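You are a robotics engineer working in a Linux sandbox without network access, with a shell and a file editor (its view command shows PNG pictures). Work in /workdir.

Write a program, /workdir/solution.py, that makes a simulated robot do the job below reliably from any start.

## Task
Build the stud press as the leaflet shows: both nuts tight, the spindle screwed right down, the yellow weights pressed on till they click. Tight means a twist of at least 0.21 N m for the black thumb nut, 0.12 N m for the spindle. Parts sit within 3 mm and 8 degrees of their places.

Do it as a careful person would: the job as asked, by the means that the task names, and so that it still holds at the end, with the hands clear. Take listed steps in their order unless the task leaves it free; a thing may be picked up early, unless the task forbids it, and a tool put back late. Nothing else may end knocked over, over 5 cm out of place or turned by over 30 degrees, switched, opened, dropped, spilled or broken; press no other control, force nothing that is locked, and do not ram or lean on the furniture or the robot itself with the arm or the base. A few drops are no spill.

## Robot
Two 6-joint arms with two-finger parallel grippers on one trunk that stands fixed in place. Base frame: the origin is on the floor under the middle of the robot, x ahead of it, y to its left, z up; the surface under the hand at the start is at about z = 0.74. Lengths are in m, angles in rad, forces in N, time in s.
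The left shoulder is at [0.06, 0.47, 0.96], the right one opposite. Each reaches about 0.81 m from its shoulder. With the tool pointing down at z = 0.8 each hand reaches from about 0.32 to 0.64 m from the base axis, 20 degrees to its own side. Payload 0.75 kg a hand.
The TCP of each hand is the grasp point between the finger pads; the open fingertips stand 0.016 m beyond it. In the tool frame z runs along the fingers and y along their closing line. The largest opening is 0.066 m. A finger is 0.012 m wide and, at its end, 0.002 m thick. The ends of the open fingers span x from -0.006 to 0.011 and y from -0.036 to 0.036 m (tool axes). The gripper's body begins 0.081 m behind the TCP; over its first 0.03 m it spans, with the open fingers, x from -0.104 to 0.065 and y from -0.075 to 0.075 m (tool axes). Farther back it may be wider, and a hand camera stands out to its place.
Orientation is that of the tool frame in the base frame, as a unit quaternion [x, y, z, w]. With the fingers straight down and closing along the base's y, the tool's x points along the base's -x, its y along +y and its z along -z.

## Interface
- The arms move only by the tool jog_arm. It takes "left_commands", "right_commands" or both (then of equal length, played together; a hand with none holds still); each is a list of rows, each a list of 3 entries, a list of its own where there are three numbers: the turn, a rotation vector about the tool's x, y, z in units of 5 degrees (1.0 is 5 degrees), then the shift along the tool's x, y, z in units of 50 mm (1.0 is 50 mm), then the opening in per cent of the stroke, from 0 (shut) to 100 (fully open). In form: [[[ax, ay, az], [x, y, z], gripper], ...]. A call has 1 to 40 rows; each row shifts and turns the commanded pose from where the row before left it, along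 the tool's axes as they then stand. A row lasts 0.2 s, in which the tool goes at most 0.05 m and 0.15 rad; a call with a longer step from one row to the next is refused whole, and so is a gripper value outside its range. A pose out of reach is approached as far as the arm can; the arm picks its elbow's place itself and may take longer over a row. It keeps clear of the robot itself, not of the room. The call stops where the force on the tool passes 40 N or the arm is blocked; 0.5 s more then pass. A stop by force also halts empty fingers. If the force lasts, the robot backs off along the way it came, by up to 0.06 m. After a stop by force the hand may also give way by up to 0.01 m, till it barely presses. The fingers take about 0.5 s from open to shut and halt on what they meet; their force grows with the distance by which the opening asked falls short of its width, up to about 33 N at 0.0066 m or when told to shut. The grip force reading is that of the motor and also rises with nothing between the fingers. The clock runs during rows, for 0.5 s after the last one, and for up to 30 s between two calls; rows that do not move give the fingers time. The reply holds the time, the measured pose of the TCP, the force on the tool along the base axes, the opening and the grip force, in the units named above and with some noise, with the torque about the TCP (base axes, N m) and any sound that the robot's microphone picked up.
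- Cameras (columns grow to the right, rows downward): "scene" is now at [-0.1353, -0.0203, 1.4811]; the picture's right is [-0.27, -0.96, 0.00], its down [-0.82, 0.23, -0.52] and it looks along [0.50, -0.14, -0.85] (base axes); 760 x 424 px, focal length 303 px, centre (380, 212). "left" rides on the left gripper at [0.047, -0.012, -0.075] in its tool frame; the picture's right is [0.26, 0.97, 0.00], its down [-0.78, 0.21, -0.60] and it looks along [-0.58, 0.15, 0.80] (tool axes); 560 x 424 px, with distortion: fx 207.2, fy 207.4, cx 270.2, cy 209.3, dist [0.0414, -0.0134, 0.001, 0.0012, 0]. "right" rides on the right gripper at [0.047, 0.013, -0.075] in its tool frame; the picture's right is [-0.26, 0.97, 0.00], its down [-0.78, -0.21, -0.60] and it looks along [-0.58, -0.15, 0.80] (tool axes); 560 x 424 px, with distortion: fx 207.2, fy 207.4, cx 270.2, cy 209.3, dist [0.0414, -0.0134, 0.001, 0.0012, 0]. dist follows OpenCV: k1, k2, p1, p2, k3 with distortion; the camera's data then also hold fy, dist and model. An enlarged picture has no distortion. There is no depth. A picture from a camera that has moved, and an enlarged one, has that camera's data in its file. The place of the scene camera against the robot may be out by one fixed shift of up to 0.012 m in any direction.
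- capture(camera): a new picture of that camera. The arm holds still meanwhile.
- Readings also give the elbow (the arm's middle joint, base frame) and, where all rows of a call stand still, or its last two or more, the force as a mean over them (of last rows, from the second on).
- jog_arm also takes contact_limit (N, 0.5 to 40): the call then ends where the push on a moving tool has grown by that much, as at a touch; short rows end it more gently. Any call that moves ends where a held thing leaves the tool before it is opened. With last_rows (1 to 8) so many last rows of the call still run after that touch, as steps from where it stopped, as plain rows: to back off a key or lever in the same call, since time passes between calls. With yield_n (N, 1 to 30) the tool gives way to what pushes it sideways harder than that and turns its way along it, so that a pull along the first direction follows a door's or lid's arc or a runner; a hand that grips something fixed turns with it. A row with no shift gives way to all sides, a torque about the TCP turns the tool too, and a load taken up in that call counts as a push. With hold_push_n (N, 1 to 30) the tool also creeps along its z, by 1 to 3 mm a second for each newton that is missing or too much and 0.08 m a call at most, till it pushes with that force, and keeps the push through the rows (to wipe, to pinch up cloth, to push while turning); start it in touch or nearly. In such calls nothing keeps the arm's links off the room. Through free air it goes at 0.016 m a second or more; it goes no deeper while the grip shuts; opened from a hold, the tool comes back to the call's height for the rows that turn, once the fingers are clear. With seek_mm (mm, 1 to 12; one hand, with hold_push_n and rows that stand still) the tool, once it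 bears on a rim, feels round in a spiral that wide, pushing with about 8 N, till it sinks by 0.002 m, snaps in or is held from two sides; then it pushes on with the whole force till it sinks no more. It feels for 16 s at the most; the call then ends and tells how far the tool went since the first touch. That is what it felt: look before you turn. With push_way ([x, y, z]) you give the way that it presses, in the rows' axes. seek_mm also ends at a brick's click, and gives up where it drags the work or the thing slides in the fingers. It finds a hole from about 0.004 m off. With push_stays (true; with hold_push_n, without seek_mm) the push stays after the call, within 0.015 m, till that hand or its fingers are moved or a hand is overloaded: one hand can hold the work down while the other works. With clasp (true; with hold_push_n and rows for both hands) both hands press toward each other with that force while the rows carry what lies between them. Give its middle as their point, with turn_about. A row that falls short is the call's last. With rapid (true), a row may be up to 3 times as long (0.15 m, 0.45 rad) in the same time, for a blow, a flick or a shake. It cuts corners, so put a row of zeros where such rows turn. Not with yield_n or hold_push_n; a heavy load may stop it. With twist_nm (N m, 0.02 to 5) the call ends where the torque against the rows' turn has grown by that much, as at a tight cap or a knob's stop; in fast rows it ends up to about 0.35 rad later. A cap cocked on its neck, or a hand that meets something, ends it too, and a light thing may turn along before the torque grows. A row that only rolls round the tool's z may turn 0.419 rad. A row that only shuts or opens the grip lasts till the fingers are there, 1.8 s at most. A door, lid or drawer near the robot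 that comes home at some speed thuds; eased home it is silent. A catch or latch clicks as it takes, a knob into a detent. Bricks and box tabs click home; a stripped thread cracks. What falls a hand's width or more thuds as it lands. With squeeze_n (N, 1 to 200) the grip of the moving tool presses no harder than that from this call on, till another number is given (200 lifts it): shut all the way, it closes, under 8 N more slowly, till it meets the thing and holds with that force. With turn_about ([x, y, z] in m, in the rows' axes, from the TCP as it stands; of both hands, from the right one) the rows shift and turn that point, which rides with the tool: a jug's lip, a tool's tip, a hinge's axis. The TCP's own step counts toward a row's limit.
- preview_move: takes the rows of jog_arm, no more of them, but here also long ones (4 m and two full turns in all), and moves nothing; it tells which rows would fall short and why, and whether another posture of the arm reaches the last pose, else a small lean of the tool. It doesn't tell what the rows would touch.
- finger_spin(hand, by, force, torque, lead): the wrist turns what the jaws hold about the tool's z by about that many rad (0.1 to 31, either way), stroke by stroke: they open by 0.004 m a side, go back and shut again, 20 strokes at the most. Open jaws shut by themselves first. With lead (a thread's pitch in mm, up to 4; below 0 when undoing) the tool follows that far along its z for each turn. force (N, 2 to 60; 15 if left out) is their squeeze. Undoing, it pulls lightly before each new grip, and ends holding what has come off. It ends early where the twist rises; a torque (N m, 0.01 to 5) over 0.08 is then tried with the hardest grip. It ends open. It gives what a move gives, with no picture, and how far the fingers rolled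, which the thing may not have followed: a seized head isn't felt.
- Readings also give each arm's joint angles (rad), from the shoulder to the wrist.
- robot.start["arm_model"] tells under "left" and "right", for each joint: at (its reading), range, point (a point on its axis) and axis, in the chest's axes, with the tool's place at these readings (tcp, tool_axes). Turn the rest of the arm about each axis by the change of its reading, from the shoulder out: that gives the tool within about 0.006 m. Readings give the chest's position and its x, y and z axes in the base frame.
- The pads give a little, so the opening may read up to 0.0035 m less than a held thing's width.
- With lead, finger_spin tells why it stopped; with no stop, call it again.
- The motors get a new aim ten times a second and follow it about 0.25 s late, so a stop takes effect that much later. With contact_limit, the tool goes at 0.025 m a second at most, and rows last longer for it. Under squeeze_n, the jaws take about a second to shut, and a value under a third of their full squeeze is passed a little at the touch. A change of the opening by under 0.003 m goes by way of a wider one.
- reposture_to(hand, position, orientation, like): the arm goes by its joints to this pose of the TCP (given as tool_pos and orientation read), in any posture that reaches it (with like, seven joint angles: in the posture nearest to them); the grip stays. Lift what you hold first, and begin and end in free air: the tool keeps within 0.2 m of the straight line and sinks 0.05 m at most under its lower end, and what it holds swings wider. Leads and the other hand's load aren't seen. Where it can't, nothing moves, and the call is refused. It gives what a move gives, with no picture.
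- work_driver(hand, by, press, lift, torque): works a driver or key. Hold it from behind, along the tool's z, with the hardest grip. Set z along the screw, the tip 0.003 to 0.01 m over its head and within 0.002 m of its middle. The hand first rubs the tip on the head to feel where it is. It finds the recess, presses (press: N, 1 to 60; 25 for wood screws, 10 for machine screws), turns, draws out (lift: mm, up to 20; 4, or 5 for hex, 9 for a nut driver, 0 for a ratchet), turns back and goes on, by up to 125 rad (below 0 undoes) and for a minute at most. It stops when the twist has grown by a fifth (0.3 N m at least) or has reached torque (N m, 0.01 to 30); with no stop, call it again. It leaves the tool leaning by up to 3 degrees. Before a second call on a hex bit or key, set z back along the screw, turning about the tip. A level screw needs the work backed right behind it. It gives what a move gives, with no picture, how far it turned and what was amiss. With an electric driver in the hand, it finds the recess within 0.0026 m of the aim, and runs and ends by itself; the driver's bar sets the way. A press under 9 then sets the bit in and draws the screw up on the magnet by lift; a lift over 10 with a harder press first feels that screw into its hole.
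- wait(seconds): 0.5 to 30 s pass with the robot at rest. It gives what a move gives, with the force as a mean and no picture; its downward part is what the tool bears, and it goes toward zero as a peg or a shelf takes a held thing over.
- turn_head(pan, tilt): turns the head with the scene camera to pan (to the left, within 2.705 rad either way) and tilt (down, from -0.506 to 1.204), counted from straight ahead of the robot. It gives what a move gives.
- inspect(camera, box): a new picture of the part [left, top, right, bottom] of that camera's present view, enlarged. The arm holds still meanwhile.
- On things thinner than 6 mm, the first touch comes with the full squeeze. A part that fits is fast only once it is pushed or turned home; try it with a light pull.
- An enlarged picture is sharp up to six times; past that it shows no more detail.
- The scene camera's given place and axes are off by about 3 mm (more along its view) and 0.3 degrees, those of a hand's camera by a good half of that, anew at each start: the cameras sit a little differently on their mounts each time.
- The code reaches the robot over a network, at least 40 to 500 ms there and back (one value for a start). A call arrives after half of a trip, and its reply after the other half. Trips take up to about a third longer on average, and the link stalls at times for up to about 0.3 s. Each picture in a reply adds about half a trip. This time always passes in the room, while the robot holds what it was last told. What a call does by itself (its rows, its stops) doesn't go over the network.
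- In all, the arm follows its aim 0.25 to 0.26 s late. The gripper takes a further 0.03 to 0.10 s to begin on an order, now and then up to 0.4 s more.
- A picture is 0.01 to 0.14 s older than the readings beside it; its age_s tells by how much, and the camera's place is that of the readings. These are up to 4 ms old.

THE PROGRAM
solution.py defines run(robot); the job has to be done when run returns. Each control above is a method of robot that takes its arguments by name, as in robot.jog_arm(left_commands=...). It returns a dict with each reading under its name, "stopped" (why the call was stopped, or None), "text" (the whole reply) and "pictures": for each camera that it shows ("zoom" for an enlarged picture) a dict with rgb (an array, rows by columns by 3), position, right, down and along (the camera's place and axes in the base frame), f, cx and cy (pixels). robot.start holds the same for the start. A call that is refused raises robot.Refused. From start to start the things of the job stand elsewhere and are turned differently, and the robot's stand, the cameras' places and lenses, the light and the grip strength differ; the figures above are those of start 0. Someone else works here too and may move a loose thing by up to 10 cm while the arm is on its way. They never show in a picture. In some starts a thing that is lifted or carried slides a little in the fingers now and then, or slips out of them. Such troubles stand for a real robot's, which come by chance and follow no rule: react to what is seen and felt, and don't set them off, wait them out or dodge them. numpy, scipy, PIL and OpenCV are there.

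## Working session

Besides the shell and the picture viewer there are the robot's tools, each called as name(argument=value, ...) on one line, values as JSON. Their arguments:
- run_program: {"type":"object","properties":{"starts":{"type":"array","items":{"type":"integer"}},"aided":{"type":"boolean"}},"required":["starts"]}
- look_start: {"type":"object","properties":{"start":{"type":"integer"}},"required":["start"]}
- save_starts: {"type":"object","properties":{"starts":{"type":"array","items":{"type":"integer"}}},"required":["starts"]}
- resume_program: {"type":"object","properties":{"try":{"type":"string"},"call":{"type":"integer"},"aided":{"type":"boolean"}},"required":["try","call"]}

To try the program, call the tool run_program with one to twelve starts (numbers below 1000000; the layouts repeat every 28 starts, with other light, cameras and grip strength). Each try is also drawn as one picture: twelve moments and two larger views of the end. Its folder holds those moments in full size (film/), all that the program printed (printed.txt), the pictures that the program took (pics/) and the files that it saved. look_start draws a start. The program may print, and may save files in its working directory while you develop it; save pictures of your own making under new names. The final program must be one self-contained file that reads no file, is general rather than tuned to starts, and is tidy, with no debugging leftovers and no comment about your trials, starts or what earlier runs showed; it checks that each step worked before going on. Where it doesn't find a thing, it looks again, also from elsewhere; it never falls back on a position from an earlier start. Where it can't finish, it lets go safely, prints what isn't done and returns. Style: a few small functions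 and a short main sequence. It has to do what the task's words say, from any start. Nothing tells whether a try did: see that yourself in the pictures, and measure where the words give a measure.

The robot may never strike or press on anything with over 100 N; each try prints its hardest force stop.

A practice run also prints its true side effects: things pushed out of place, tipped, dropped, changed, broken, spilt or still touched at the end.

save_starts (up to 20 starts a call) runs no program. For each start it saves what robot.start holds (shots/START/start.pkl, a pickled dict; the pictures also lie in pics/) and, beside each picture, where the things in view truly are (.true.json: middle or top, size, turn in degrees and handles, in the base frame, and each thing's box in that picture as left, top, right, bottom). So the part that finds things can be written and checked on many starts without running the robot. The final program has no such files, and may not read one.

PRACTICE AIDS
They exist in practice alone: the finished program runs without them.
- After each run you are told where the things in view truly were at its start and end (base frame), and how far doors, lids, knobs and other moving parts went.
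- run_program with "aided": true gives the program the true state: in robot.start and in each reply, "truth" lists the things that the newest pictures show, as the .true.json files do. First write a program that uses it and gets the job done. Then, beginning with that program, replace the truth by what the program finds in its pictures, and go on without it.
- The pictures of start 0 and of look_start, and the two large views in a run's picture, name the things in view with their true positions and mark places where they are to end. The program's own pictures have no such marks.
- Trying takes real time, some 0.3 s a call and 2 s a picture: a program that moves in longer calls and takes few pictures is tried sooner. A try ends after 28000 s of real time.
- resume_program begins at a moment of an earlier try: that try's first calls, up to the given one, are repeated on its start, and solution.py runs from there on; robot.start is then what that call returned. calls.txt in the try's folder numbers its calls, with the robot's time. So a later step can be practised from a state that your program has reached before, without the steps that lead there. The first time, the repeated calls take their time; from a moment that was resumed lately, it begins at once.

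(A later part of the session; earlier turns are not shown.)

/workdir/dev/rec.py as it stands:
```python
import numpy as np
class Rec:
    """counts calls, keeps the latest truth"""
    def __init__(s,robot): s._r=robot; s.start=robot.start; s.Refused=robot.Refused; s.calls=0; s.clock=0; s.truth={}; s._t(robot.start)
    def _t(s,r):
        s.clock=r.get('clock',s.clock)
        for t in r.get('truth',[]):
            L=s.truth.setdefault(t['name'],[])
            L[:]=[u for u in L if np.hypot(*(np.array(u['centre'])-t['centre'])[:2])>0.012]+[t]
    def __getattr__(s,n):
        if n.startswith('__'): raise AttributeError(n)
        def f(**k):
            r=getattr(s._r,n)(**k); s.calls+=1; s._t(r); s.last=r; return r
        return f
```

```bash
cd /workdir; cat src/g_find.py src/h_cell.py
```

```text
# ---------------------------------------------------------------- finding things

class Thing:
    def __init__(self, kind, T, shape=None):
        self.kind, self.T, self.shape = kind, T, shape or SHAPES[kind]
        self.fitted = False

    @property
    def middle(self):
        return carry(self.T, self.shape.middle)


def taken(points, view, things):
    """Whether known things hide the points, or lie behind them and explain the colour there."""
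    found = np.zeros(len(points), bool)
    rays = points - view.eye
    behind = view.eye + rays * (BENCH - view.eye[2]) / np.minimum(rays[:, 2:], -0.01)
    for thing in things:
        inside = thing.shape.hides(thing.T, behind, view.eye)
        if inside.any() and thing.kind in PAINT:
            inside[inside] = (thing.shape.hides(thing.T, points[inside], view.eye)
                              | view.tinted(view.project(points[inside]), PAINT[thing.kind]))
        found |= inside
    return found


def coverage(kind, T, view, things):
    """The shares of a part at T that the view shows in its colour, and that it can show at all."""
    points = carry(T, SHAPES[kind].filling)
    pixels = view.project(points)
    free = view.shows(pixels) & ~taken(points, view, things)
    return (view.tinted(pixels, PAINT[kind]) & free).mean(), free.mean()


def plan_of(view, colours, step=2 * MM, height=0.0):
    """Cells of a level plane over the bench, and whether the view shows one of the colours there."""
    rows, columns = np.meshgrid(np.arange(0.17, 0.86, step), np.arange(-0.8, 0.72, step), indexing="ij")
    cells = np.dstack([rows, columns, np.full(rows.shape, BENCH + height)])
    return cells, view.tinted(view.project(cells), colours).astype(np.uint8)


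def patches(mask, width):
    """The parts of a mask that are at least so many cells wide, largest first."""
    wide = cv2.morphologyEx(mask, cv2.MORPH_OPEN, np.ones((width | 1,) * 2, np.uint8))
    _, labels, stats, _ = cv2.connectedComponentsWithStats(wide)
    return [labels == k + 1 for k in np.argsort(-stats[1:, cv2.CC_STAT_AREA])]


def obstacle(footprint, rise):
    outline = cv2.approxPolyDP(cv2.convexHull(footprint[:, :2].astype(np.float32)), 2 * MM, True)[:, 0]
    outline = np.column_stack([outline, np.full(len(outline), BENCH)])
    return Thing("obstacle", np.eye(4), Shape(Solid(np.vstack([outline, outline + rise]) / MM)))


def find_table(view):
    cells, green = plan_of(view, ["green"])
    top = cells[patches(green, 9)[0]]
    return obstacle(np.vstack([top, top * (0, 1, 1) + EX * top[:, 0].max()]), (0, 0, -0.2))


def inset(table, points):
    """How far inside the bench's outline the points lie."""
    return -table.shape.distances(points.reshape(-1, 3) * (1, 1, 0) + EZ * (BENCH - 0.1)).reshape(points.shape[:-1])


def find_clutter(view, things, table, width):
    """Whatever else stands on the bench and is wider than width. The leaflets lean back as they rise."""
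    cells, green = plan_of(view, ["green"])
    other = (green == 0) & (inset(table, cells) > 0) & view.shows(view.project(cells))
    other[other] = ~np.any([thing.shape.hides(thing.T, cells[other], view.eye) for thing in things], 0)
    return [obstacle(cells[cv2.dilate(patch.astype(np.uint8), None) > 0], (0.19, 0, 0.25) if patch.sum() > 4000 else (0, 0, 0.035))
            for patch in patches(cv2.medianBlur(other.astype(np.uint8), 5), int(width / (2 * MM)))]


def resting(kind, tip=0, roll=0):
    """The pose of a part on z = 0, tipped about its x and rolled about its shank by so many degrees."""
    shape, R = SHAPES[kind], rot(EX * tip * DEG) @ rot(EZ * roll * DEG)
    return pose(-R @ shape.filling.mean(0) * (1, 1, 0) - EZ * (shape.corners @ R[2]).min(), R)


def rests(kind):
    """The ways in which a part can lie."""
    ways = {"spindle": [(85, 0), (70, 20), (70, -20)], "punch": [(90, 0)]}.get(kind, [])
    return [resting(kind, *way) for way in [(0, 0), *ways]]


def seats(kind, things):
    """Places that hold a part off the bench."""
    spots = {("anvil", "block"): [(80, 31)], ("spindle", "block"): [(-60, 6), (25, 6)],
             ("punch", "block"): [(25, 12), (-60, 12)], ("washer", "rest"): [(-28, 13), (28, 13)]}
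    return [thing.T @ pose((x * MM, 0, z * MM)) for thing in things for x, z in spots.get((kind, thing.kind), [])]


def yaws(kind, T):
    if kind in ROUND and abs(T[2, 2]) > 0.99:
        return [0.0]
    return np.arange(0, 360 if lean(T) > 0.1 else 180, 10) * DEG


def peaks(values, places, apart, count):
    values, found = np.array(values, float), []
    while len(found) < count and values.max(initial=0) > max(0.1, 0.3 * values[found[:1]].sum()):
        found.append(values.argmax())
        values[np.linalg.norm(places - places[found[-1]], axis=1) < apart] = 0
    return found


def guesses(kind, view, things, table):
    """Rough poses at which the view shows a patch of a part's colour and form."""
    shape, found = SHAPES[kind], []
    step = np.clip(np.sort(shape.high - shape.low)[1] / 8, 2.5 * MM, 7 * MM) if kind != "spindle" else 3 * MM
    for rest in rests(kind):
        centre = carry(rest, shape.filling.mean(0))
        cells, tinted = plan_of(view, PAINT[kind], step, centre[2])
        tinted[tinted > 0] = ~taken(cells[tinted > 0], view, things)
        solid = cv2.medianBlur(tinted & ~plan_of(view, ["green"], step, centre[2])[1], 3) & (inset(table, cells) > -0.01)
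        spots = cells[cv2.dilate(solid, np.ones((7, 7), np.uint8)) > 0] * (1, 1, 0) + EZ * BENCH
        tinted = blur(tinted.astype(np.float32), 0.8)

        def shares(points):
            rays = spots[:, None] + points - view.eye
            points = view.eye + rays * (cells[0, 0, 2] - view.eye[2]) / rays[..., 2:]
            return sample(tinted, (points - cells[0, 0])[..., 1::-1] / step).mean(1)

        for yaw in yaws(kind, rest) if len(spots) else []:
            turn = turned(EZ, yaw) @ rest
            body = carry(turn, shape.filling[::2])
            halo = body + unit((body - centre) * (1, 1, 0)) @ rot(EZ * 0.8) * 4 * step
            scores = shares(body) - 0.7 * shares(halo)
            found += [(scores[k], pose(spots[k]) @ turn) for k in peaks(scores, spots, 6 * step, 12)]
    marks = np.array([carry(T, [shape.middle + axis * (shape.high - shape.low) / 2 for axis in (EZ, -EZ, EX * (kind not in ROUND))]).ravel() for _, T in found])
    return [found[k][1] for k in peaks([score for score, _ in found], marks, 6 * step, 50 if kind in ("punch", "spindle") else 12)]


def slack(kind, T, size):
    """How a part near T may be placed otherwise, within size mm."""
    if lean(T) > 20 * DEG or kind == "spindle":
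        return spreads(size, size / 2, size, 1.5 * size)
    return spreads(size, 0, 0, 0 if kind in ROUND else min(size, 8))


def judged(kind, T, views, things, size, rounds=3):
    """How sure it is that the views show the part near T, and its pose there."""
    near = [thing for thing in things if norm(thing.middle - T[:3, 3]) < thing.shape.radius + 0.25]
    T, quality = fit(SHAPES[kind], T, views, slack(kind, T, size), [(thing.shape, thing.T) for thing in near], rounds)
    share, free = np.sum([coverage(kind, T, view, near) for view in views], 0)
    return quality * min(1, share / (0.7 * free + 0.1)), T


def best(findings, count):
    return sorted(findings, key=lambda finding: -finding[0])[:count]


def find(kind, views, things, table):
    """The surest pose of a part of this kind that the first view shows, with how sure it is."""
    flips = [np.eye(4)] + [pose((0, y * MM, 0)) @ turned(EZ, np.pi) for y in {"bed": (0, 12), "block": (0,)}.get(kind, ())]
    first = 16 if SHAPES[kind].radius > 0.075 else 8

    def sifted(poses):
        found = [judged(kind, T, views, things, first, 1) for T in poses]
        for count, size in ((6, first), (2, 4)):
            found = [judged(kind, T @ flip, views, things, size) for _, T in best(found, count) for flip in flips]
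        return best(found + [(0, None)], 1)[0]

    seated = sifted([seat @ turned(EZ, yaw) for seat in seats(kind, things) for yaw in yaws(kind, seat)])
    return seated if seated[0] > 0.38 else best([seated, sifted(guesses(kind, views[0], things, table))], 1)[0]

# ---------------------------------------------------------------- the robot at its bench

SEARCH_ORDER = ["bed", "block", 70 * MM, "cross bar", "ram plate", "rest", "spring", "weight", "fence", 36 * MM,
                "anvil", "nut", "bush", "washer", "spindle", "punch", 14 * MM]
SURE = 0.3


class Cell:
    """The arms, the bench, and all that is known to stand on it."""

    def __init__(self, robot):
        self.robot, self.arms, self.things = robot, [Arm(robot, "left"), Arm(robot, "right")], []
        self.fixtures = [Thing("obstacle", np.eye(4), PLINTH)]

    def all(self, kind):
        return [thing for thing in self.things if thing.kind == kind]

    def other(self, arm):
        return self.arms[arm is self.arms[0]]

    @property
    def bed(self):
        return self.all("bed")[0]

    def besides(self, *things):
        return [thing for thing in self.things if thing not in things]


def parking(arm):
    return pointing_down((0.24, arm.side * 0.47, 1.10))


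def learn_bench(cell):
    """Maps the bench and calibrates cameras and arms against each other."""
    for arm in cell.arms:
        arm.move(parking(arm), stride=0.045)
    cell.robot.turn_head(pan=0, tilt=0.9)
    cell.wide = View(cell.robot.capture(camera="scene")["pictures"]["scene"])
    scene, shots = scene_picture(cell.robot, cell.wide), []
    bench = BenchMap(scene)
    for arm in cell.arms:
        tones = []
        for T in calibration_poses(arm):
            arm.move(T, stride=0.045, still=2)
            view = arm.snap()
            found = bench.locate(view, [45, 12, 5])
            if found:
                shots.append((arm, arm.q, *found))
                tones.append(view.bench_tone)
        arm.move(parking(arm), stride=0.045)
        if len(tones) < 3:
            raise Trouble(f"the {arm.name} hand's camera doesn't make out the bench")
        arm.bench_tone = np.median(tones, 0)
    calibrate(cell.arms, cell.wide, shots)
    cell.table = find_table(cell.wide)
    cell.fixtures.append(cell.table)


def survey(cell):
    """Checks what is known against a new scene picture, and seeks the parts that are missing."""
    for arm in cell.arms:
        park(cell, arm)
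    cell.scene = scene_picture(cell.robot, cell.wide)
    cell.bench = BenchMap(cell.scene)
    cell.things = [thing for thing in cell.things if thing.kind != "obstacle"]
    for thing in [thing for thing in cell.things if not thing.fitted]:
        others = cell.besides(thing)
        share, free = coverage(thing.kind, thing.T, cell.scene, others)
        if free > 0.4 and (share < 0.35 * free or judged(thing.kind, thing.T, [cell.scene], others, 2)[0] < 0.22):
            cell.things.remove(thing)
    for kind in SEARCH_ORDER:
        if kind not in SHAPES:
            cell.things += find_clutter(cell.scene, cell.things, cell.table, kind)
        while kind in SHAPES and len(cell.all(kind)) < 1 + (kind in TWICE):
            sure, T = find(kind, [cell.scene], cell.things, cell.table)
            if sure < SURE:
                break
            cell.things.append(Thing(kind, T))


# ---------------------------------------------------------------- moving among things

def gaps(cell, arm, q, gap, ignore=(), loaded=False):
    """For each thing, how near the arm comes to it."""
    bodies = arm.bodies(q, gap)[:2 + loaded]
    return np.array([min(clearance(shape, T, thing.shape, thing.T) for shape, T in bodies)
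                     for thing in cell.besides(*ignore) + cell.fixtures])


def route(arm, end, height):
    """Joint readings for going up to a height, across, and down to the readings end."""
    legs, q = [], arm.q
    for foot in (arm.q, end):
        T = arm.tool_at(foot)
        T = arm.drawn_in(raised(T, height - T[2, 3])) if height > T[2, 3] + 1e-4 else T
        top = arm.joints_for(T, foot, 1)
        legs.append(None if top is None else arm.line(T, q, 0.035, top))
        if legs[-1] is None:
            return None
        q = top
    legs.append(arm.line(arm.tool_at(end), q, 0.025, end))
    return legs if legs[-1] else None


def travel(cell, arm, end):
    """Takes the arm to the readings end on the lowest clear route."""
    lowest, found = max(arm.tool[2, 3], arm.tool_at(end)[2, 3]), None
    for height in np.r_[lowest, np.arange(lowest + 0.025, BENCH + 0.33, 0.025)]:
        found = route(arm, end, height) or found
        if found and all(gaps(cell, arm, q, max(arm.opening, arm.gap), loaded=True).min() > 16 * MM for q in found[1][:-1][::-1]):
            break
    if not found:
        raise Trouble(f"the {arm.name} arm finds no way there")
    up, across, down = found
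    if not arm.follow(up + up[-1:] * (len(up) > 1) + across + across[-1:] * (len(down) > 1) + down, still=1):
        raise Trouble(f"the {arm.name} arm was stopped on its way: {arm.reply['stopped']}")


def park(cell, arm):
    if norm(difference(parking(arm), arm.tool)) > 0.1:
        travel(cell, arm, arm.posture(parking(arm)))


def strain(cell, arm, T, gap, way, ignore=(), limit=np.inf):
    """How awkward it is to hold the tool at T and to draw it back by the shift way; infinite if it can't be done."""
    back = pose(T[:3, 3] + way, T[:3, :3])
    cost = (max(arm.stretch(T), arm.stretch(back), 0.94) - 0.94) ** 2 / 0.03 ** 2 + 0.2 * (1 + T[0, 0])
    q = arm.posture(T) if T[2, 2] < -0.55 and cost < limit else None
    if q is None or arm.joints_for(back, q) is None:
        return np.inf
    cost += (q[5] / 3.5) ** 4 + (max(0.7 - q[4], 0) / 0.3) ** 2
    for part in (0, 0.5, 1):
        room = gaps(cell, arm, arm.joints_for(pose(T[:3, 3] + way * part, T[:3, :3]), q, 1), gap, ignore)
        cost += np.sum(np.maximum(11 * MM - room, 0) ** 2) / (6 * MM) ** 2 / (1 + 3 * part)
        if room.min() < 2.5 * MM or cost > limit:
            return np.inf
    return cost


def easiest(options, cost_of, limit=np.inf):
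    """The least cost under the limit, and its option; cost_of is told the cost to beat."""
    found = np.inf, None
    for option in options:
        cost = cost_of(option, limit)
        if cost < limit:
            found, limit = (cost, option), cost - 0.05
    return found
```

```bash
cd /workdir; cat src/i_grip.py src/j_bed.py
```

```text
# ---------------------------------------------------------------- picking up and setting down

PINCH = pose(np.array([3.5, 0, TIP - 3]) * MM)
PINCHES = {  # the height (mm) at which the fingers pinch each part, and its width there
    "anvil": [(18, 24)], "fence": [(8, 18)], "spring": [(34, 26)], "bush": [(10, 20)], "ram plate": [(6.5, 37.7)],
    "punch": [(39, 22), (17, 12)], "cross bar": [(7.5, 31.8)], "washer": [(3.2, 22)], "nut": [(7.5, 27.6)],
    "spindle": [(63, 21.5), (33, 12)], "weight": [(9.5, 29.8)]}
HOVER = 0.05


class Hold:
    """A way to hold a part: the tool's pose in the part's axes, leant from the part's axis by angle."""

    def __init__(self, height, width, angle, centred=False):
        self.width, self.angle = width * MM, angle
        self.grip = pointing_down(EZ * height * MM, tilt=(0, angle)) @ inverse(PINCH) @ pose(EX * PINCH[0, 3] * centred)
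        self.opening = self.width + 13 * MM


@lru_cache(maxsize=None)
def holds(kind):
    angles = sorted(np.arange(-14, 15) * 7.5 * DEG, key=abs)
    found = [Hold(height, width, angle, kind in THREADED and not angle) for angle in angles for height, width in PINCHES[kind]]
    return [hold for hold in found if (hold.width > 13 * MM or abs(hold.angle) > 70 * DEG)
            and clearance(hand_shape(round(hold.width / MM) + 4), hold.grip, SHAPES[kind], np.eye(4)) > 0.8 * MM]


def turns(kind, T, free):
    """T, and T turned about the part's axis in the ways that make no difference."""
    return [T @ turned(EZ, angle) for angle in (np.arange(0, 360, 15) * DEG if free or kind in ROUND else (0, np.pi))]


def approach(cell, arm, thing, hold, limit=np.inf):
    """The cost of taking the thing so, and the tool's pose for it."""
    poses = [T @ hold.grip for T in turns(thing.kind, thing.T, hold.width < 13 * MM)]
    poses = [T for T in poses if abs(T[2, 1]) < 0.4]
    if thing.kind == "spindle":
        poses = [T for T in poses if clearance(hand_shape(round(hold.opening / MM)), T, thing.shape, thing.T) > 3 * MM]

    def cost_of(T, limit):
        penalty = (np.arccos(np.clip(-T[2, 2], -1, 1)) / (25 * DEG)) ** 2
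        return penalty + strain(cell, arm, T, hold.opening, -HOVER * T[:3, 2], [thing], limit - penalty)

    return easiest(poses, cost_of, limit)


def departure(cell, arm, thing, hold, place, rise, early, limit):
    """The cost of letting go of the thing at a place, or up to early above it, and its pose then."""
    def cost_of(option, limit):
        T, height = option
        penalty = height / 0.012
        return penalty + strain(cell, arm, raised(T, height) @ hold.grip, hold.width + 8 * MM, EZ * (rise - height), [thing], limit - penalty)

    heights = np.linspace(0, early, 1 + min(4, int(early / (2 * MM))))
    cost, found = easiest([(T, h) for h in heights for T in turns(thing.kind, place, thing.kind == "spindle")], cost_of, limit)
    return cost, found and raised(*found)


def measure(cell, arm, thing, spread, hands=()):
    """Looks at a thing with the hand's camera and corrects its pose; says whether it is there."""
    view = arm.look(cell.bench)
    close = arm.zoom(view, thing.middle, thing.shape.radius + abs(spread[:3]).max())
    others = cell.besides(thing)
    hiding = [(other.shape, other.T) for other in others] + [(hand.shape, hand.tool) for hand in hands]
    T, quality = fit(thing.shape, thing.T, [view, close], spread, hiding)
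    share, free = coverage(thing.kind, T, view, others)
    log("measure", thing, T, quality, share, free, view, close)
    if quality < 0.22 or share < 0.3 * free:
        return False
    thing.T = T
    return True


def pick(cell, arm, thing, hold, giver=None):
    """Takes a thing from where it lies, or from the giver's hand."""
    hands = [giver] if giver else []
    grip = inverse(thing.T) @ approach(cell, arm, thing, hold)[1]
    if not giver:
        park(cell, cell.other(arm))
    arm.opening = hold.opening
    travel(cell, arm, arm.posture(thing.T @ grip @ pose(-EZ * HOVER)))
    for distance, size in ((HOVER, 5), (0, 1.5)):
        if not distance:
            arm.move(thing.T @ grip, stride=0.015, still=1)
        if not measure(cell, arm, thing, spreads(size, size, size, size) if giver else slack(thing.kind, thing.T, size), hands):
            raise Trouble(f"the {thing.kind} isn't where it was")
    arm.settle(thing.T @ grip, 0.8, 1 if thing.kind == "washer" else 1.5, 1.3)
    arm.grip(0)
    arm.stand(2)
    if not -4.5 * MM < arm.gap - hold.width < 2 * MM:
        arm.grip(hold.opening)
        raise Trouble(f"the fingers missed the {thing.kind}")
    measure(cell, arm, thing, spreads(1.5, 0.4, 1.5, 3 * (thing.kind not in ROUND)), hands)
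    cell.things.remove(thing)
    arm.load, arm.load_pose, arm.hold = thing, inverse(arm.tool) @ thing.T, hold
    if not giver:
        arm.move(arm.drawn_in(raised(arm.tool, 0.045)), stride=0.012)


def check_load(cell, arm):
    """Looks at the held part and corrects its pose in the fingers."""
    thing, before = arm.load, arm.load_pose
    if arm.gap < arm.hold.width - 6 * MM:
        arm.load = None
        raise Trouble(f"the {thing.kind} slipped out")
    view = arm.look(cell.bench)
    T = arm.tool @ before
    views = [view, arm.zoom(view, carry(T, thing.shape.middle), thing.shape.radius)]
    axes, lever = arm.tool[:3, :3].T, T[:3, 3] - carry(arm.tool, PINCH[:3, 3])
    spread = np.column_stack([np.r_[axis * size * MM, 0, 0, 0] for axis, size in zip(axes, (2, 0.3, 2))]
                             + [np.r_[np.cross(axis, lever), axis] * size * DEG for axis, size in zip(axes, (0.7, 4, 0.7))])
    T, quality = fit(thing.shape, T, views, spread)
    log("load", thing, T, quality, difference(inverse(arm.tool) @ T, before), 0, *views)
    arm.load_pose = inverse(arm.tool) @ T
    return view


def tool_for(arm, T):
    """The tool's pose that puts its load at T."""
    return T @ inverse(arm.load_pose)


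def carried(arm):
    return arm.tool @ arm.load_pose


def release(cell, arm, rise):
    thing = arm.load
    thing.T, arm.load = carried(arm), None
    cell.things.append(thing)
    arm.grip(arm.gap + 9 * MM)
    arm.stand(1)
    arm.move(raised(arm.tool, rise), stride=0.012)
    return thing


def set_down(cell, arm, wish, keep_out=()):
    """Stands the load on the free spot of the bench for which wish(points) is least."""
    thing, hold = arm.load, arm.hold
    check_load(cell, arm)
    spots = np.mgrid[0.2:0.66:0.02, -0.46:0.46:0.02, BENCH:1].reshape(3, -1).T
    spots = spots[inset(cell.table, spots) > 0.045]
    costs = wish(spots)

    def cost_of(option, limit):
        k, place = option
        if costs[k] >= limit or inset(cell.table, carry(place, thing.shape.corners)).min() < 0.015:
            return np.inf
        room = np.array([clearance(thing.shape, place, other.shape, other.T) for other in cell.things + list(keep_out)])
        if room.min() < 0.02:
            return np.inf
        return costs[k] + strain(cell, arm, tool_for(arm, place), hold.opening, EZ * HOVER, (), limit - costs[k])

    places = [(k, upright(*spots[k], yaw)) for k in np.argsort(costs)[:150] for yaw in np.arange(0, 360, 30) * DEG]
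    cost, found = easiest(places, cost_of)
    if not found:
        raise Trouble(f"there is no free spot for the {thing.kind}")
    place = found[1]
    travel(cell, arm, arm.posture(tool_for(arm, raised(place, 0.03))))
    check_load(cell, arm)
    arm.move(tool_for(arm, raised(place, 0.003)), stride=0.01, still=1)
    arm.settle(tool_for(arm, raised(place, 0.002)), 3, 1.5, 1, 3)
    arm.move(raised(arm.tool, -(carried(arm)[2, 3] - BENCH) - 1 * MM), still=1)
    release(cell, arm, HOVER)
    thing.T = upright(*thing.T[:2, 3], BENCH, heading(thing.T))
    if not measure(cell, arm, thing, slack(thing.kind, thing.T, 4)):
        raise Trouble(f"the {thing.kind} didn't stay where it was set down")


def reach_of(arm, points):
    return np.linalg.norm((points - arm.points[1])[..., :2], axis=-1)


def shift(cell, thing, wish, keep_out=()):
    """Moves a part to a better spot on the bench; wish(arm, points) rates the spots."""
    options = [(arm, hold) for hold in holds(thing.kind) if abs(hold.angle) < 50 * DEG for arm in cell.arms]
    cost, found = easiest(options, lambda option, limit: approach(cell, option[0], thing, option[1], limit)[0])
    if not found:
        raise Trouble(f"neither hand can take the {thing.kind}")
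    arm, hold = found
    pick(cell, arm, thing, hold)
    set_down(cell, arm, lambda spots: wish(arm, spots), keep_out)

# ---------------------------------------------------------------- drawing the bed within reach

def towed(posts, lead, goals):
    """Where both posts end when one is drawn straight to each goal and the other trails it."""
    length, pull = 2 * POST * MM, goals - posts[lead]
    way, start = np.arctan2(pull[:, 1], pull[:, 0]), np.arctan2(*(posts[lead] - posts[1 - lead])[1::-1])
    end = way + 2 * np.arctan(np.tan(wrapped(start - way) / 2) * np.exp(-np.linalg.norm(pull, axis=1) / length))
    trailing = goals - length * np.column_stack([np.cos(end), np.sin(end), 0 * end])
    return np.stack([goals, trailing][::1 - 2 * lead], 1)


def bed_at(posts):
    return upright(*posts.mean(0), np.arctan2(*(posts[1] - posts[0])[1::-1]))


def posts_of(T):
    return carry(T, np.outer(SIDES, EX * POST * MM))


def misplacement(cell, posts):
    """By how much beds with these posts are out of the arms' reach, over the bench's edge or too near to things."""
    middle, along = posts.mean(-2), unit(posts[:, 1] - posts[:, 0])
    low, high = SHAPES["bed"].low, SHAPES["bed"].high
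    rim = np.stack([middle + along * x + np.cross(EZ, along) * y
                    for x in np.linspace(low[0], high[0], 5) for y in np.linspace(low[1], high[1], 3)], 1)
    left, right = cell.arms
    excess = [reach_of(left, middle) - 0.552, reach_of(right, middle) - 0.548, 0.5 * (reach_of(right, posts).max(1) - 0.555),
              -0.004 - inset(cell.table, rim).min(1), 0.215 - rim[..., 0].min(1)]
    for thing in cell.all("block") + cell.all("rest"):
        excess.append(0.03 - thing.shape.distances(carry(inverse(thing.T), rim.reshape(-1, 3))).reshape(rim.shape[:2]).min(1))
    return np.logaddexp(0, np.array(excess) / (3 * MM)).sum(0) * 3 * MM


def tows(cell):
    """The tows worth trying, best first: the post that leads, and the bed's poses along the way."""
    posts, found = posts_of(cell.bed.T), []
    goals = np.mgrid[0.22:0.46:0.008, -0.17:0.17:0.008, BENCH:1].reshape(3, -1).T
    for lead in (0, 1):
        pull = goals - posts[lead]
        pushed = np.maximum(pull @ unit(posts[1 - lead] - posts[lead]), 0)
        costs = misplacement(cell, towed(posts, lead, goals)) + 0.02 * np.linalg.norm(pull, axis=1) + 0.15 * pushed
        for k in peaks(1 - costs, goals, 0.03, 8):
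            found.append((costs[k], lead, [bed_at(p) for p in towed(posts, lead, np.linspace(posts[lead] + 1e-6, goals[k], 8))]))
    return [(lead, track) for cost, lead, track in sorted(found, key=lambda item: item[0])]


def tow_grip(cell, lead, track, ignore):
    """The arm and its poses at the start and the end of a tow, with the fingers closing along the pull."""
    bed, start = cell.bed, cell.bed.T
    points = [posts_of(T)[lead] for T in track]
    way = np.arctan2(*(points[-1] - points[0])[1::-1])

    def poses(option):
        _, height, angle, side = option
        return [upright(*point[:2], BENCH + height, way + side * np.pi / 2) @ pointing_down((0, 0, 0), tilt=(0, angle))
                @ inverse(PINCH) for point in points]

    def cost_of(option, limit):
        cost = (option[2] / (40 * DEG)) ** 2 + option[1] / 0.05
        for k in (0, 7, 2, 4):
            bed.T, T = track[k], poses(option)[k]
            if cost < limit:
                cost += strain(cell, option[0], T, 0.05, EZ * (0.175 - option[1]), ignore, limit - cost)
        bed.T = start
        return cost

    _, found = easiest(itertools.product(cell.arms, (0.085, 0.06), np.array([0, 15, -15, 30, -30, 42, -42, 52, -52]) * DEG, SIDES), cost_of)
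    return found and (found[0], poses(found)[0], poses(found)[-1], 0.175 - found[1])


def tow(cell, arm, start, end, rise):
    park(cell, cell.other(arm))
    arm.opening = 0.05
    travel(cell, arm, arm.posture(raised(start, rise)))
    arm.look(cell.bench)
    arm.move(start, stride=0.015, still=1)
    arm.settle(start, 1.5, 3, 2, 3)
    arm.grip(0)
    arm.stand(2)
    aim = end
    for _ in range(5):
        if norm(difference(end, arm.tool)[:2]) < 3 * MM or arm.gap < 8 * MM or not arm.move(arm.drawn_in(aim), stride=0.007, still=2, free=False):
            break
        aim = pose(aim[:3, 3] + np.clip(end[:3, 3] - arm.tool[:3, 3], -0.012, 0.012) * (1, 1, 0), aim[:3, :3])
        rep(arm, "tow")
    arm.follow([arm.q], free=False)
    arm.grip(0.05)
    arm.move(arm.drawn_in(raised(arm.tool, rise)), stride=0.015)


def draw_bed_near(cell):
    """Tows the bed by its posts to where both hands can work on it, after clearing its way."""
    for _ in range(14):
        now = misplacement(cell, posts_of(cell.bed.T)[None])[0]
        note("misplaced", now / MM, cell.bed.T[:3, 3] / MM, heading(cell.bed.T) / DEG)
        if now < 9 * MM:
            return
        for lead, track in tows(cell):
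            swept = [Thing("bed", T) for T in track]
            blocking = [thing for thing in cell.besides(cell.bed)
                        if min(clearance(thing.shape, thing.T, bed.shape, bed.T) for bed in swept[1:]) < 0.015]
            grip = all(thing.kind in PINCHES for thing in blocking) and tow_grip(cell, lead, track, blocking)
            if grip:
                break
        else:
            raise Trouble("the bed can't be drawn within reach")
        note("tow", lead, track[-1][:3, 3] / MM, heading(track[-1]) / DEG, misplacement(cell, posts_of(track[-1])[None]) / MM, [t.kind for t in blocking], grip[0].name)
        if blocking:
            thing = max(blocking, key=lambda thing: thing.middle[2])
            shift(cell, thing, lambda arm, spots: ((reach_of(arm, spots) - 0.38) / 0.1) ** 2
                  + np.linalg.norm(spots - thing.middle, axis=1) / 0.15, swept)
        else:
            tow(cell, *grip)
            cell.things.remove(cell.bed)
            survey(cell)
```

```bash
cd /workdir; cat src/k_fit.py src/l_screw.py dev/harness.py dev/x10.py dev/off.py
```

```text
# ---------------------------------------------------------------- fitting the parts

class Step:
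    """A part's seat on its base, the heights over it at which it meets a rim, and how far it may drop (mm)."""

    def __init__(self, kind, base, seat, gates, early=0):
        self.kind, self.base, self.seat = kind, base, pose(np.array(seat) * MM)
        self.gates, self.early = np.array(gates) * MM, early * MM

    def place(self, cell):
        return cell.all(self.base)[0].T @ self.seat


def on_posts(kind, height, gates, early=0):
    return [Step(kind, "bed", (side * POST, 0, height), gates, early) for side in SIDES]


STEPS = [Step("anvil", "bed", (0, 0, 10.5), [11]), Step("fence", "bed", (0, PIN_ROW, DECK), [12], 3),
         *on_posts("spring", DECK, [132.5, 99.5], 28), *on_posts("bush", 66.5, [87.5, 54.5], 3),
         Step("ram plate", "bed", (0, 0, 71), [83, 50, 12.5], 5), Step("punch", "ram plate", (0, 0, -18), [30]),
         Step("cross bar", "bed", (0, 0, SHOULDER), [33]), *on_posts("washer", 135, [19], 3),
         *on_posts("nut", 139, [15]), Step("spindle", "cross bar", (0, 0, -18), [34]),
         *[Step("weight", "spindle", (side * ARM_PIN, 0, 71), [11.5]) for side in SIDES]]
ABOVE = 0.012


def leaving(cell, arm, thing, hold, step, limit=np.inf):
    return departure(cell, arm, thing, hold, step.place(cell), step.gates[0] + ABOVE, step.early, limit)


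def plan(cell, step):
    """The arm, the part and the hold that do a step most easily, or None."""
    def cost_of(option, limit):
        arm, thing, hold = option
        cost = approach(cell, arm, thing, hold, limit)[0]
        return cost + leaving(cell, arm, thing, hold, step, limit - cost)[0] if cost < limit else np.inf

    loose = [thing for thing in cell.all(step.kind) if not thing.fitted]
    return easiest([(arm, thing, hold) for hold in holds(step.kind) for thing in loose for arm in cell.arms
                    if hold.width > 13 * MM and abs(hold.angle) < 55 * DEG], cost_of)[1]


def relocate(cell, base, T):
    """Corrects the pose of a part of the press; the bed takes all that is on it along."""
    change = T @ inverse(base.T)
    for thing in [base] + [thing for thing in cell.things if thing.fitted and base is cell.bed]:
        thing.T = change @ thing.T


def sight(cell, arm, step):
    """Looks at the load and at the part that it goes onto, and corrects the poses of both."""
    base, view = cell.all(step.base)[0], check_load(cell, arm)
    close = arm.zoom(view, step.place(cell)[:3, 3] + EZ * step.gates[0], 0.02)
    hiding = [(thing.shape, thing.T) for thing in cell.besides(base)] + [(arm.load.shape, carried(arm))]
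    spread = spreads(2.5, 0, 0, 1.5) if base is cell.bed else spreads(2, 1, 0.5, 3)
    T, quality = fit(base.shape, base.T, [view, close], spread, hiding)
    log("base", base, T, quality, 0, 0, view, close)
    if quality < 0.2:
        raise Trouble(f"the {base.kind} isn't where it was")
    relocate(cell, base, T)


def height_over(arm, place):
    return carried(arm)[2, 3] - place[2, 3]


def peck(arm, place, gate):
    """Lines the load up just over a rim and lowers it lightly; says whether it went past."""
    if abs(height_over(arm, place) - gate) > 8 * MM:
        arm.move(tool_for(arm, raised(place, gate + 4 * MM)), stride=0.008, still=1)
    ok = arm.settle(tool_for(arm, raised(place, gate + 2 * MM)), 0.5, 1.2, 1)
    track(arm, place, f"over {gate / MM} {ok}")
    for depth in (1.5, 4, 6.5):
        arm.nudge(tool_for(arm, raised(place, gate - depth * MM)), spreads(0.8, 1, 2, 2).diagonal(), free=False)
        track(arm, place, "down")
        if height_over(arm, place) < gate - 2.8 * MM:
            return True
    return False


def pass_gate(cell, arm, step, turn, gate):
    for attempt in range(8):
        place = step.place(cell) @ turn
        if height_over(arm, place) < gate - 2.8 * MM or peck(arm, pose(ring(0.6 * MM * (attempt > 1), 3)[attempt % 3]) @ place, gate):
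            return
        arm.move(tool_for(arm, raised(place, gate + 5 * MM)), free=False)
        sight(cell, arm, step)
    raise Trouble(f"the {step.kind} doesn't go on")


def insert(cell, arm, step):
    thing = arm.load
    goal = leaving(cell, arm, thing, arm.hold, step)[1]
    on_seat = inverse(step.place(cell)) @ goal
    early, on_seat[2, 3] = on_seat[2, 3], 0
    park(cell, cell.other(arm))
    travel(cell, arm, arm.posture(tool_for(arm, raised(step.place(cell) @ on_seat, step.gates[0] + ABOVE))))
    sight(cell, arm, step)
    for gate in step.gates:
        pass_gate(cell, arm, step, on_seat, gate)
    return step.place(cell) @ on_seat, early


def put_on(cell, arm, step):
    place, early = insert(cell, arm, step)
    if step.kind in ("nut", "spindle", "weight"):
        for force in (3, 6):
            arm.stand(10, hold_push_n=force, push_way=list(-arm.tool[2, :3]))
            track(arm, place, f"push {force}"); note(said(arm))
    else:
        arm.move(tool_for(arm, raised(place, early if early else -3 * MM)), stride=0.008, still=2, free=False)
    track(arm, place, "seat"); note(said(arm))
    thing = release(cell, arm, step.gates[0] + ABOVE - height_over(arm, place))
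    if step.kind not in ("nut", "spindle", "weight"):
        thing.T = place
    if not measure(cell, arm, thing, spreads(1.5, 4, 3, 2 * (thing.kind not in ROUND))):
        raise Trouble("not seen")
    thing.fitted = True
    note("height", (thing.T[2, 3] - place[2, 3]) / MM)

# ---------------------------------------------------------------- screwing down and pressing on

ROLL = 2.9


def roll(arm, by, rate=0.4, **options):
    count = int(abs(by) / rate) + 1
    arm.command = arm.command + np.eye(6)[5] * by
    return not arm.play([(EZ * by / count, np.zeros(3))] * count, **options)


def stroke_start(arm, thing, hold):
    """The readings at which the hand grips the thing with the most roll ahead of it."""
    T = upright(*thing.T[:3, 3], heading(thing.T))
    postures = [arm.posture(U @ hold.grip) for U in turns(thing.kind, T, False)]
    return min((q for q in postures if q is not None and q[5] > -ROLL), key=lambda q: q[5], default=None)


def screw(cell, arm, thing, step):
    hold = holds(thing.kind)[0]
    lift = 0.02 * (thing.kind not in ROUND)
    arm.opening = hold.opening
    travel(cell, arm, arm.joints_for(raised(arm.tool_at(stroke_start(arm, thing, hold)), 0.02), stroke_start(arm, thing, hold)))
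    for stroke in range(60):
        measure(cell, arm, thing, spreads(2, 2, 2, 8 * (thing.kind not in ROUND)))
        note("height", (thing.T[2, 3] - step.place(cell)[2, 3]) / MM, heading(thing.T) / DEG)
        start = stroke_start(arm, thing, hold)
        roll(arm, start[5] - arm.q[5])
        if arm.tool[2, 3] > arm.tool_at(start)[2, 3] + 0.005:
            arm.settle(raised(arm.tool_at(start), 0.018), 2, 4, 3, 2)
            arm.move(arm.tool_at(start), stride=0.008)
        arm.settle(arm.tool_at(start), 1, 1.8, 1.5, 4)
        arm.grip(0)
        arm.stand(1)
        held = inverse(arm.tool) @ thing.T
        stopped = roll(arm, (np.pi if lift else ROLL - arm.q[5]), 0.25, twist_nm=0.1, **(dict(hold_push_n=4) if stroke == 0 else {}))
        rep(arm, "turned"); note(said(arm), arm.q[5], arm.read("grasp_force"))
        if stopped:
            probe(cell, arm, thing)
        thing.T = arm.tool @ held
        arm.grip(hold.opening)
        if lift or stopped:
            arm.move(raised(arm.tool, 0.02), stride=0.01)
        if stopped:
            measure(cell, arm, thing, spreads(2, 2, 2, 30 * (thing.kind not in ROUND)))
            note("final height", (thing.T[2, 3] - step.place(cell)[2, 3]) / MM, heading(thing.T) / DEG)
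            return


def press(cell, arm, thing, step):
    top = pointing_down(carry(thing.T, EZ * thing.shape.high[2]), heading(arm.tool) + np.pi) @ inverse(pose((3.5 * MM, 0, TIP * MM)))
    arm.move(raised(top, 0.012), stride=0.01)
    arm.grip(0)
    arm.look(cell.bench)
    arm.settle(raised(top, 0.003), 0.7, 2, 1.5)
    for force in (6, 12, 18, 25):
        arm.stand(10, hold_push_n=force)
        rep(arm, f"pressed {force}"); note(said(arm), difference(arm.tool, top)[:3] / MM)
        if "click" in arm.reply["text"]:
            break
    arm.move(raised(arm.tool, 0.02), stride=0.01)
    arm.grip(0.045)
    measure(cell, arm, thing, spreads(2, 4))
    note("final height", (thing.T[2, 3] - step.place(cell)[2, 3]) / MM)


import sys,os,time,pickle,glob,io; sys.path.insert(0,'/workdir/dev')
from rec import Rec
np.set_printoptions(precision=2,suppress=True,linewidth=170)
R=None; LOGN=[0]
def clock(): return R.clock if R else 0
def note(*a):
    with open('log.txt','a') as f: print(f'[{R.calls:4d} {clock():6.1f}]',*a,file=f)
def log(tag,thing,T,quality,a,b,*views):
    from mont import mont
    LOGN[0]+=1; name=f'v{R.calls:04d}_{tag}_{thing.kind.replace(" ","")}'
    d=difference(T,thing.T) if tag!='load' else a
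    note(tag,thing.kind,T[:3,3]/MM,'lean %.1f'%(lean(T)/DEG),'d',d[:3]/MM,d[3:]/DEG,'q %.2f'%quality,'' if tag=='load' else 'c %.2f/%.2f'%(a,b))
    ims=[]
    for v in views:
        im=v.rgb.copy()
        for x,y in v.project(thing.shape.outline(T,v)[0])[::2]: cv2.circle(im,(int(x*16),int(y*16)),14,(255,0,255),-1,cv2.LINE_AA,4)
        ims.append(im)
    mont(ims,name+'.jpg',2)
    pickle.dump(dict(kind=thing.kind,T0=thing.T,T=T,views=[packed(v) for v in views]),open(name+'.pkl','wb'))
def packed(v): return dict(T=v.T,focal=v.focal,centre=v.centre,dist=v.dist,size=v.size,bench_tone=v.bench_tone,rgb=cv2.imencode('.jpg',v.rgb,[1,96])[1],blocked=cv2.imencode('.png',v.blocked)[1])
def unpacked(d):
    v=View.__new__(View); v.__dict__.update(d); v.rgb=cv2.imdecode(d['rgb'],1); v.blocked=cv2.imdecode(d['blocked'],0); return v
def logged(path):
    d=pickle.load(open(glob.glob('/workdir/runs/'+path+'*.pkl')[0],'rb')); d['views']=[unpacked(v) for v in d['views']]; return d
class P(pickle.Pickler):
    def persistent_id(s,o):
        if isinstance(o,type) and o.__module__==Cell.__module__: return ('g',o.__name__)
        if isinstance(o,Rec): return ('r',)
        if isinstance(o,Shape):
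            for k,v in SHAPES.items():
                if v is o: return ('s',k)
class U(pickle.Unpickler):
    def persistent_load(s,p): return globals()[p[1]] if p[0]=='g' else R if p[0]=='r' else SHAPES[p[1]]
def _state(o):
    return {k:v for k,v in o.__dict__.items() if k not in('tone','green','light','reply','bench')}
def save(cell,tag):
    import copyreg
    class PP(P):
        def reducer_override(s,o):
            if type(o).__module__==Cell.__module__ and not isinstance(o,type): return (_new,(type(o),),_state(o))
            return NotImplemented
        def persistent_id(s,o):
            if o is _new: return ('g','_new')
            return P.persistent_id(s,o)
    with open(f'state_{R.calls:04d}_{tag}.pkl','wb') as f: PP(f).dump((cell,R.calls,R.truth))
    note('saved',tag)
def _new(c): return c.__new__(c)
def begin(robot,path=None):
    global R
    R=Rec(robot)
    if not path: return Cell(R)
    cell,R.calls,R.truth=U(open(glob.glob('/workdir/runs/'+path+'*')[0],'rb')).load()
    for a in cell.arms:
        if not hasattr(a,'command'): a.sag,a.command,a.lost=SAG,a.q+a.lag,np.ones(6,bool)
    if hasattr(cell,'scene'): cell.bench=BenchMap(cell.scene)
    return cell
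def rep(a,tag): note(tag,a.name,a.tool[:3,3]/MM,'F',a.read('force'),'T',np.round(a.read('torque')*1000),'gap %.1f'%(a.gap/MM),a.reply['stopped'])
def track(a,place,tag):
    d=difference(carried(a),place); note(' ',tag,d[:3]/MM,d[3:]/DEG,'F',a.read('force'),'T',np.round(a.read('torque')*1000),'gap %.1f'%(a.gap/MM),a.reply['stopped'] or '')
def said(a): return ' | '.join(l for l in a.reply['text'].split('\n') if not l.startswith(('left_','right_','chest','head','clock')))[:400]
_play=Arm.play; PLAYS=[]
def _logged_play(a,rows,**o):
    q0=a.q; c=a.command; ok=_play(a,rows,**o)
    PLAYS.append(dict(call=R.calls,arm=a.name,q0=q0,q=a.q,c=c,sag=a.sag,rows=rows,o=o,ok=ok,F=a.read('force'),T=a.read('torque'),raw=a.read('joint angles'),clock=R.clock,said=said(a),tool=a.tool))
    return ok
Arm.play=_logged_play
import atexit; atexit.register(lambda: PLAYS and pickle.dump(PLAYS,open('plays.pkl','wb')))
NP=[0]
def probe(cell,arm,thing):
    NP[0]+=1
    for k in range({1:16,2:8,3:16}.get(NP[0],0)):
        if arm.q[5]>2.98: break
        arm.play([(EZ*0.025,np.zeros(3))]*2+[(np.zeros(3),np.zeros(3))]*3)
        rep(arm,'more'); note('   ',said(arm)[60:], round(arm.q[5],3))
        v=arm.look(cell.bench); z=arm.zoom(v,thing.middle+EZ*0.03*(thing.kind=='spindle'),0.015); cv2.imwrite(f'n{NP[0]}_{k:02d}.jpg',z.rgb[...,::-1])
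def run(robot):
    cell=begin(robot,'016_start13/state_0088')
    cell.things.remove(cell.bed); survey(cell)
    for k,step in enumerate(STEPS):
        for attempt in range(3):
            try:
                arm,thing,hold=plan(cell,step)
                note('STEP',step.kind,arm.name,hold.angle/DEG)
                pick(cell,arm,thing,hold)
                put_on(cell,arm,step); break
            except Trouble as e:
                note('TROUBLE',e)
                arm.move(raised(arm.tool,0.03))
                if arm.load: set_down(cell,arm,lambda s:abs(reach_of(arm,s)-0.38)/0.1)
                survey(cell)
        if step.kind in THREADED: screw(cell,arm,thing,step)
        if step.kind=='weight': press(cell,arm,thing,step)
        save(cell,f's{k}')
    for arm in cell.arms: park(cell,arm)
"""offline: load a saved cell"""
import sys,os; sys.path.insert(0,'/workdir'); sys.path.insert(0,'/workdir/dev')
import glob
_src=''.join(open(f).read() for f in sorted(glob.glob('/workdir/src/[a-y]_*.py'))+['/workdir/dev/harness.py'])
open('/tmp/_off.py','w').write(_src)
exec(compile(_src,'/tmp/_off.py','exec'),globals())
from mont import mont
class Dummy: start={}; Refused=Exception
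def note(*a): print(*a)
def cell_at(path): return begin(Dummy(),path)
```

```bash
cd /workdir; ls runs/026_start13 | tr '\n' ' ' | cut -c1-3000; echo; awk -F']' '{n=substr($1,2,4)+0; if(n>=780) print}' runs/026_start13/log.txt | cut -c1-220 | head -70
```

```text
calls.txt film film.png log.txt n1_00.jpg n1_01.jpg n1_02.jpg n1_03.jpg n1_04.jpg n1_05.jpg n1_06.jpg n1_07.jpg n1_08.jpg n1_09.jpg n1_10.jpg n1_11.jpg n1_12.jpg n1_13.jpg n1_14.jpg n1_15.jpg n2_00.jpg n2_01.jpg n2_02.jpg n2_03.jpg n2_04.jpg n2_05.jpg n2_06.jpg n2_07.jpg pics plays.pkl printed.txt solution.py state_0144_s0.pkl state_0174_s1.pkl state_0214_s2.pkl state_0252_s3.pkl state_0298_s4.pkl state_0337_s5.pkl state_0387_s6.pkl state_0422_s7.pkl state_0460_s8.pkl state_0496_s9.pkl state_0525_s10.pkl state_0664_s11.pkl state_0795_s12.pkl v0097_measure_anvil.jpg v0097_measure_anvil.pkl v0100_measure_anvil.jpg v0100_measure_anvil.pkl v0106_measure_anvil.jpg v0106_measure_anvil.pkl v0110_load_anvil.jpg v0110_load_anvil.pkl v0111_base_bed.jpg v0111_base_bed.pkl v0121_load_anvil.jpg v0121_load_anvil.pkl v0122_base_bed.jpg v0122_base_bed.pkl v0133_load_anvil.jpg v0133_load_anvil.pkl v0134_base_bed.jpg v0134_base_bed.pkl v0144_measure_anvil.jpg v0144_measure_anvil.pkl v0147_measure_fence.jpg v0147_measure_fence.pkl v0150_measure_fence.jpg v0150_measure_fence.pkl v0159_measure_fence.jpg v0159_measure_fence.pkl v0164_load_fence.jpg v0164_load_fence.pkl v0165_base_bed.jpg v0165_base_bed.pkl v0174_measure_fence.jpg v0174_measure_fence.pkl v0178_measure_spring.jpg v0178_measure_spring.pkl v0181_measure_spring.jpg v0181_measure_spring.pkl v0186_measure_spring.jpg v0186_measure_spring.pkl v0190_load_spring.jpg v0190_load_spring.pkl v0191_base_bed.jpg v0191_base_bed.pkl v0214_measure_spring.jpg v0214_measure_spring.pkl v0217_measure_spring.jpg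 v0217_measure_spring.pkl v0220_measure_spring.jpg v0220_measure_spring.pkl v0227_measure_spring.jpg v0227_measure_spring.pkl v0231_load_spring.jpg v0231_load_spring.pkl v0232_base_bed.jpg v0232_base_bed.pkl v0252_measure_spring.jpg v0252_measure_spring.pkl v0255_measure_bush.jpg v0255_measure_bush.pkl v0258_measure_bush.jpg v0258_measure_bush.pkl v0266_measure_bush.jpg v0266_measure_bush.pkl v0270_load_bush.jpg v0270_load_bush.pkl v0271_base_bed.jpg v0271_base_bed.pkl v0298_measure_bush.jpg v0298_measure_bush.pkl v0301_measure_bush.jpg v0301_measure_bush.pkl v0304_measure_bush.jpg v0304_measure_bush.pkl v0314_measure_bush.jpg v0314_measure_bush.pkl v0318_load_bush.jpg v0318_load_bush.pkl v0319_base_bed.jpg v0319_base_bed.pkl v0337_measure_bush.jpg v0337_measure_bush.pkl v0341_measure_ramplate.jpg v0341_measure_ramplate.pkl v0344_measure_ramplate.jpg v0344_measure_ramplate.pkl v0349_measure_ramplate.jpg v0349_measure_ramplate.pkl v0353_load_ramplate.jpg v0353_load_ramplate.pkl v0354_base_bed.jpg v0354_base_bed.pkl v0387_measure_ramplate.jpg v0387_measure_ramplate.pkl v0391_measure_punch.jpg v0391_measure_punch.pkl v0394_measure_punch.jpg v0394_measure_punch.pkl v0400_measure_punch.jpg v0400_measure_punch.pkl v0404_load_punch.jpg v0404_load_punch.pkl v0405_base_ramplate.jpg v0405_base_ramplate.pkl v0422_measure_punch.jpg v0422_measure_punch.pkl v0425_measure_crossbar.jpg v0425_measure_crossbar.pkl v0428_measure_crossbar

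[ 780 1103.2] more right [253.35   9.2  900.12] F [-1.  -2.2 -0.5] T [ 70.  20. 270.] gap 26.5 None
[ 780 1103.2]     84] 0.781
[ 783 1106.0] more right [252.96   9.1  900.15] F [-0.4 -2.5  0. ] T [160.  40. 200.] gap 26.5 None
[ 783 1106.0]     84] 0.826
[ 786 1108.8] more right [252.65   9.1  900.12] F [ 0.5 -0.2  2.1] T [-200.   40.  260.] gap 26.6 None
[ 786 1108.8]     84] 0.874
[ 789 1111.5] more right [251.82   8.77 900.09] F [0.  0.4 2.3] T [-40.  60. 230.] gap 26.7 None
[ 789 1111.5]     014] 0.929
[ 795 1115.4] measure nut [254.72  10.15 880.1 ] lean 0.4 d [ 2.7   1.61 -0.16] [ 2.5  -0.71  0.  ] q 0.55 c 0.12/0.12
[ 795 1115.4] final height 1.0970881980220115 -42.03160707753956
[ 795 1115.4] saved s12
[ 795 1115.4] STEP spindle left -7.499999999999999
[ 799 1127.0] measure spindle [480.97 333.96 745.8 ] lean 2.4 d [-0.05  1.5   0.94] [ 0.93  0.06 -0.23] q 0.45 c 0.62/0.62
[ 802 1129.8] measure spindle [481.26 334.19 745.75] lean 3.0 d [ 0.29  0.23 -0.05] [ 0.49 -0.61 -0.44] q 0.44 c 0.57/0.60
[ 808 1135.2] measure spindle [480.37 333.5  745.91] lean 2.2 d [-0.89 -0.68  0.16] [-0.77  0.66  0.37] q 0.44 c 0.57/0.60
[ 812 1142.3] load spindle [316.   -18.13 880.59] lean 0.4 d [ 0.24 -1.55 -0.41] [ 1.15  0.33 -0.34] q 0.50 
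[ 813 1142.3] base cross bar [312.57  -3.96 862.67] lean 0.6 d [-0.02 -0.08  0.23] [ 0.11  0.13 -0.3 ] q 0.47 c 0.00/0.00
[ 821 1151.8]   over 34.0 False [-0.5   2.16 30.83] [0.87 0.53 0.09] F [-0.2 -0.1 -2.8] T [-100.  -80.  -20.] gap 21.2 
[ 822 1152.8]   down [-0.93  0.41 31.14] [0.48 0.59 0.17] F [-0.7  0.9 -3.3] T [  0. -30. -20.] gap 21.2 
[ 823 1155.6]   push 3 [ 1.06 -4.27 30.37] [-0.76  0.17  0.4 ] F [ 0.6 -1.8  1.9] T [-70. -60. -50.] gap 21.3 
[ 823 1155.6] left joints allow a turn about the tool's z of: [3.84, -2.094]
[ 824 1158.4]   push 6 [ 1.23 -4.44 30.35] [-0.88  0.05  0.32] F [ 1.1 -2.8  5. ] T [ 60.  10. -40.] gap 21.3 
[ 824 1158.4] left joints allow a turn about the tool's z of: [3.84, -2.094]
[ 824 1158.4]   seat [ 1.23 -4.44 30.35] [-0.88  0.05  0.32] F [ 1.1 -2.8  5. ] T [ 60.  10. -40.] gap 21.3 
[ 824 1158.4] left joints allow a turn about the tool's z of: [3.84, -2.094]
[ 829 1161.8] measure spindle [314.56  -8.71 878.46] lean 3.1 d [ 0.67 -0.47  3.43] [ 1.56  3.06 -0.04] q 0.12 c 0.01/0.32
[ 829 1161.8] TROUBLE not seen
[ 837 1168.9] STEP spindle left -7.499999999999999
[ 840 1178.1] measure spindle [312.75 -14.83 874.23] lean 3.0 d [-1.14 -6.58 -0.79] [ 1.1  -2.66  1.37] q 0.19 c 0.00/0.21
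[ 840 1178.1] TROUBLE the spindle isn't where it was
[ 848 1185.0] STEP spindle left -7.499999999999999
[ 851 1194.5] measure spindle [312.6  -14.64 874.28] lean 2.2 d [-1.3  -6.39 -0.75] [ 0.65 -1.96  1.14] q 0.19 c 0.00/0.21
[ 851 1194.5] TROUBLE the spindle isn't where it was
[ 862 1214.1] measure spindle [314.34 -10.56 875.33] lean 2.1 d [ 0.45 -2.32  0.31] [ 2.39  0.77 -2.41] q 0.15 c 0.27/0.49
[ 862 1214.1] height 30.350037808424933 -13.618591883829575
[ 870 1224.1] turned left [314.81  -9.07 945.91] F [ 3.3 -5.6  0.7] T [10. 30. 60.] gap 0.0 None
[ 870 1224.1] left hand out of reach, approached as far as the arm can: row 3 (row 3: joint 6 at its end (1 is at the shoulder); short by 0.0 m and 0.035 rad) | left joints allow a turn about the tool's z of: [0.0, -6.10
```

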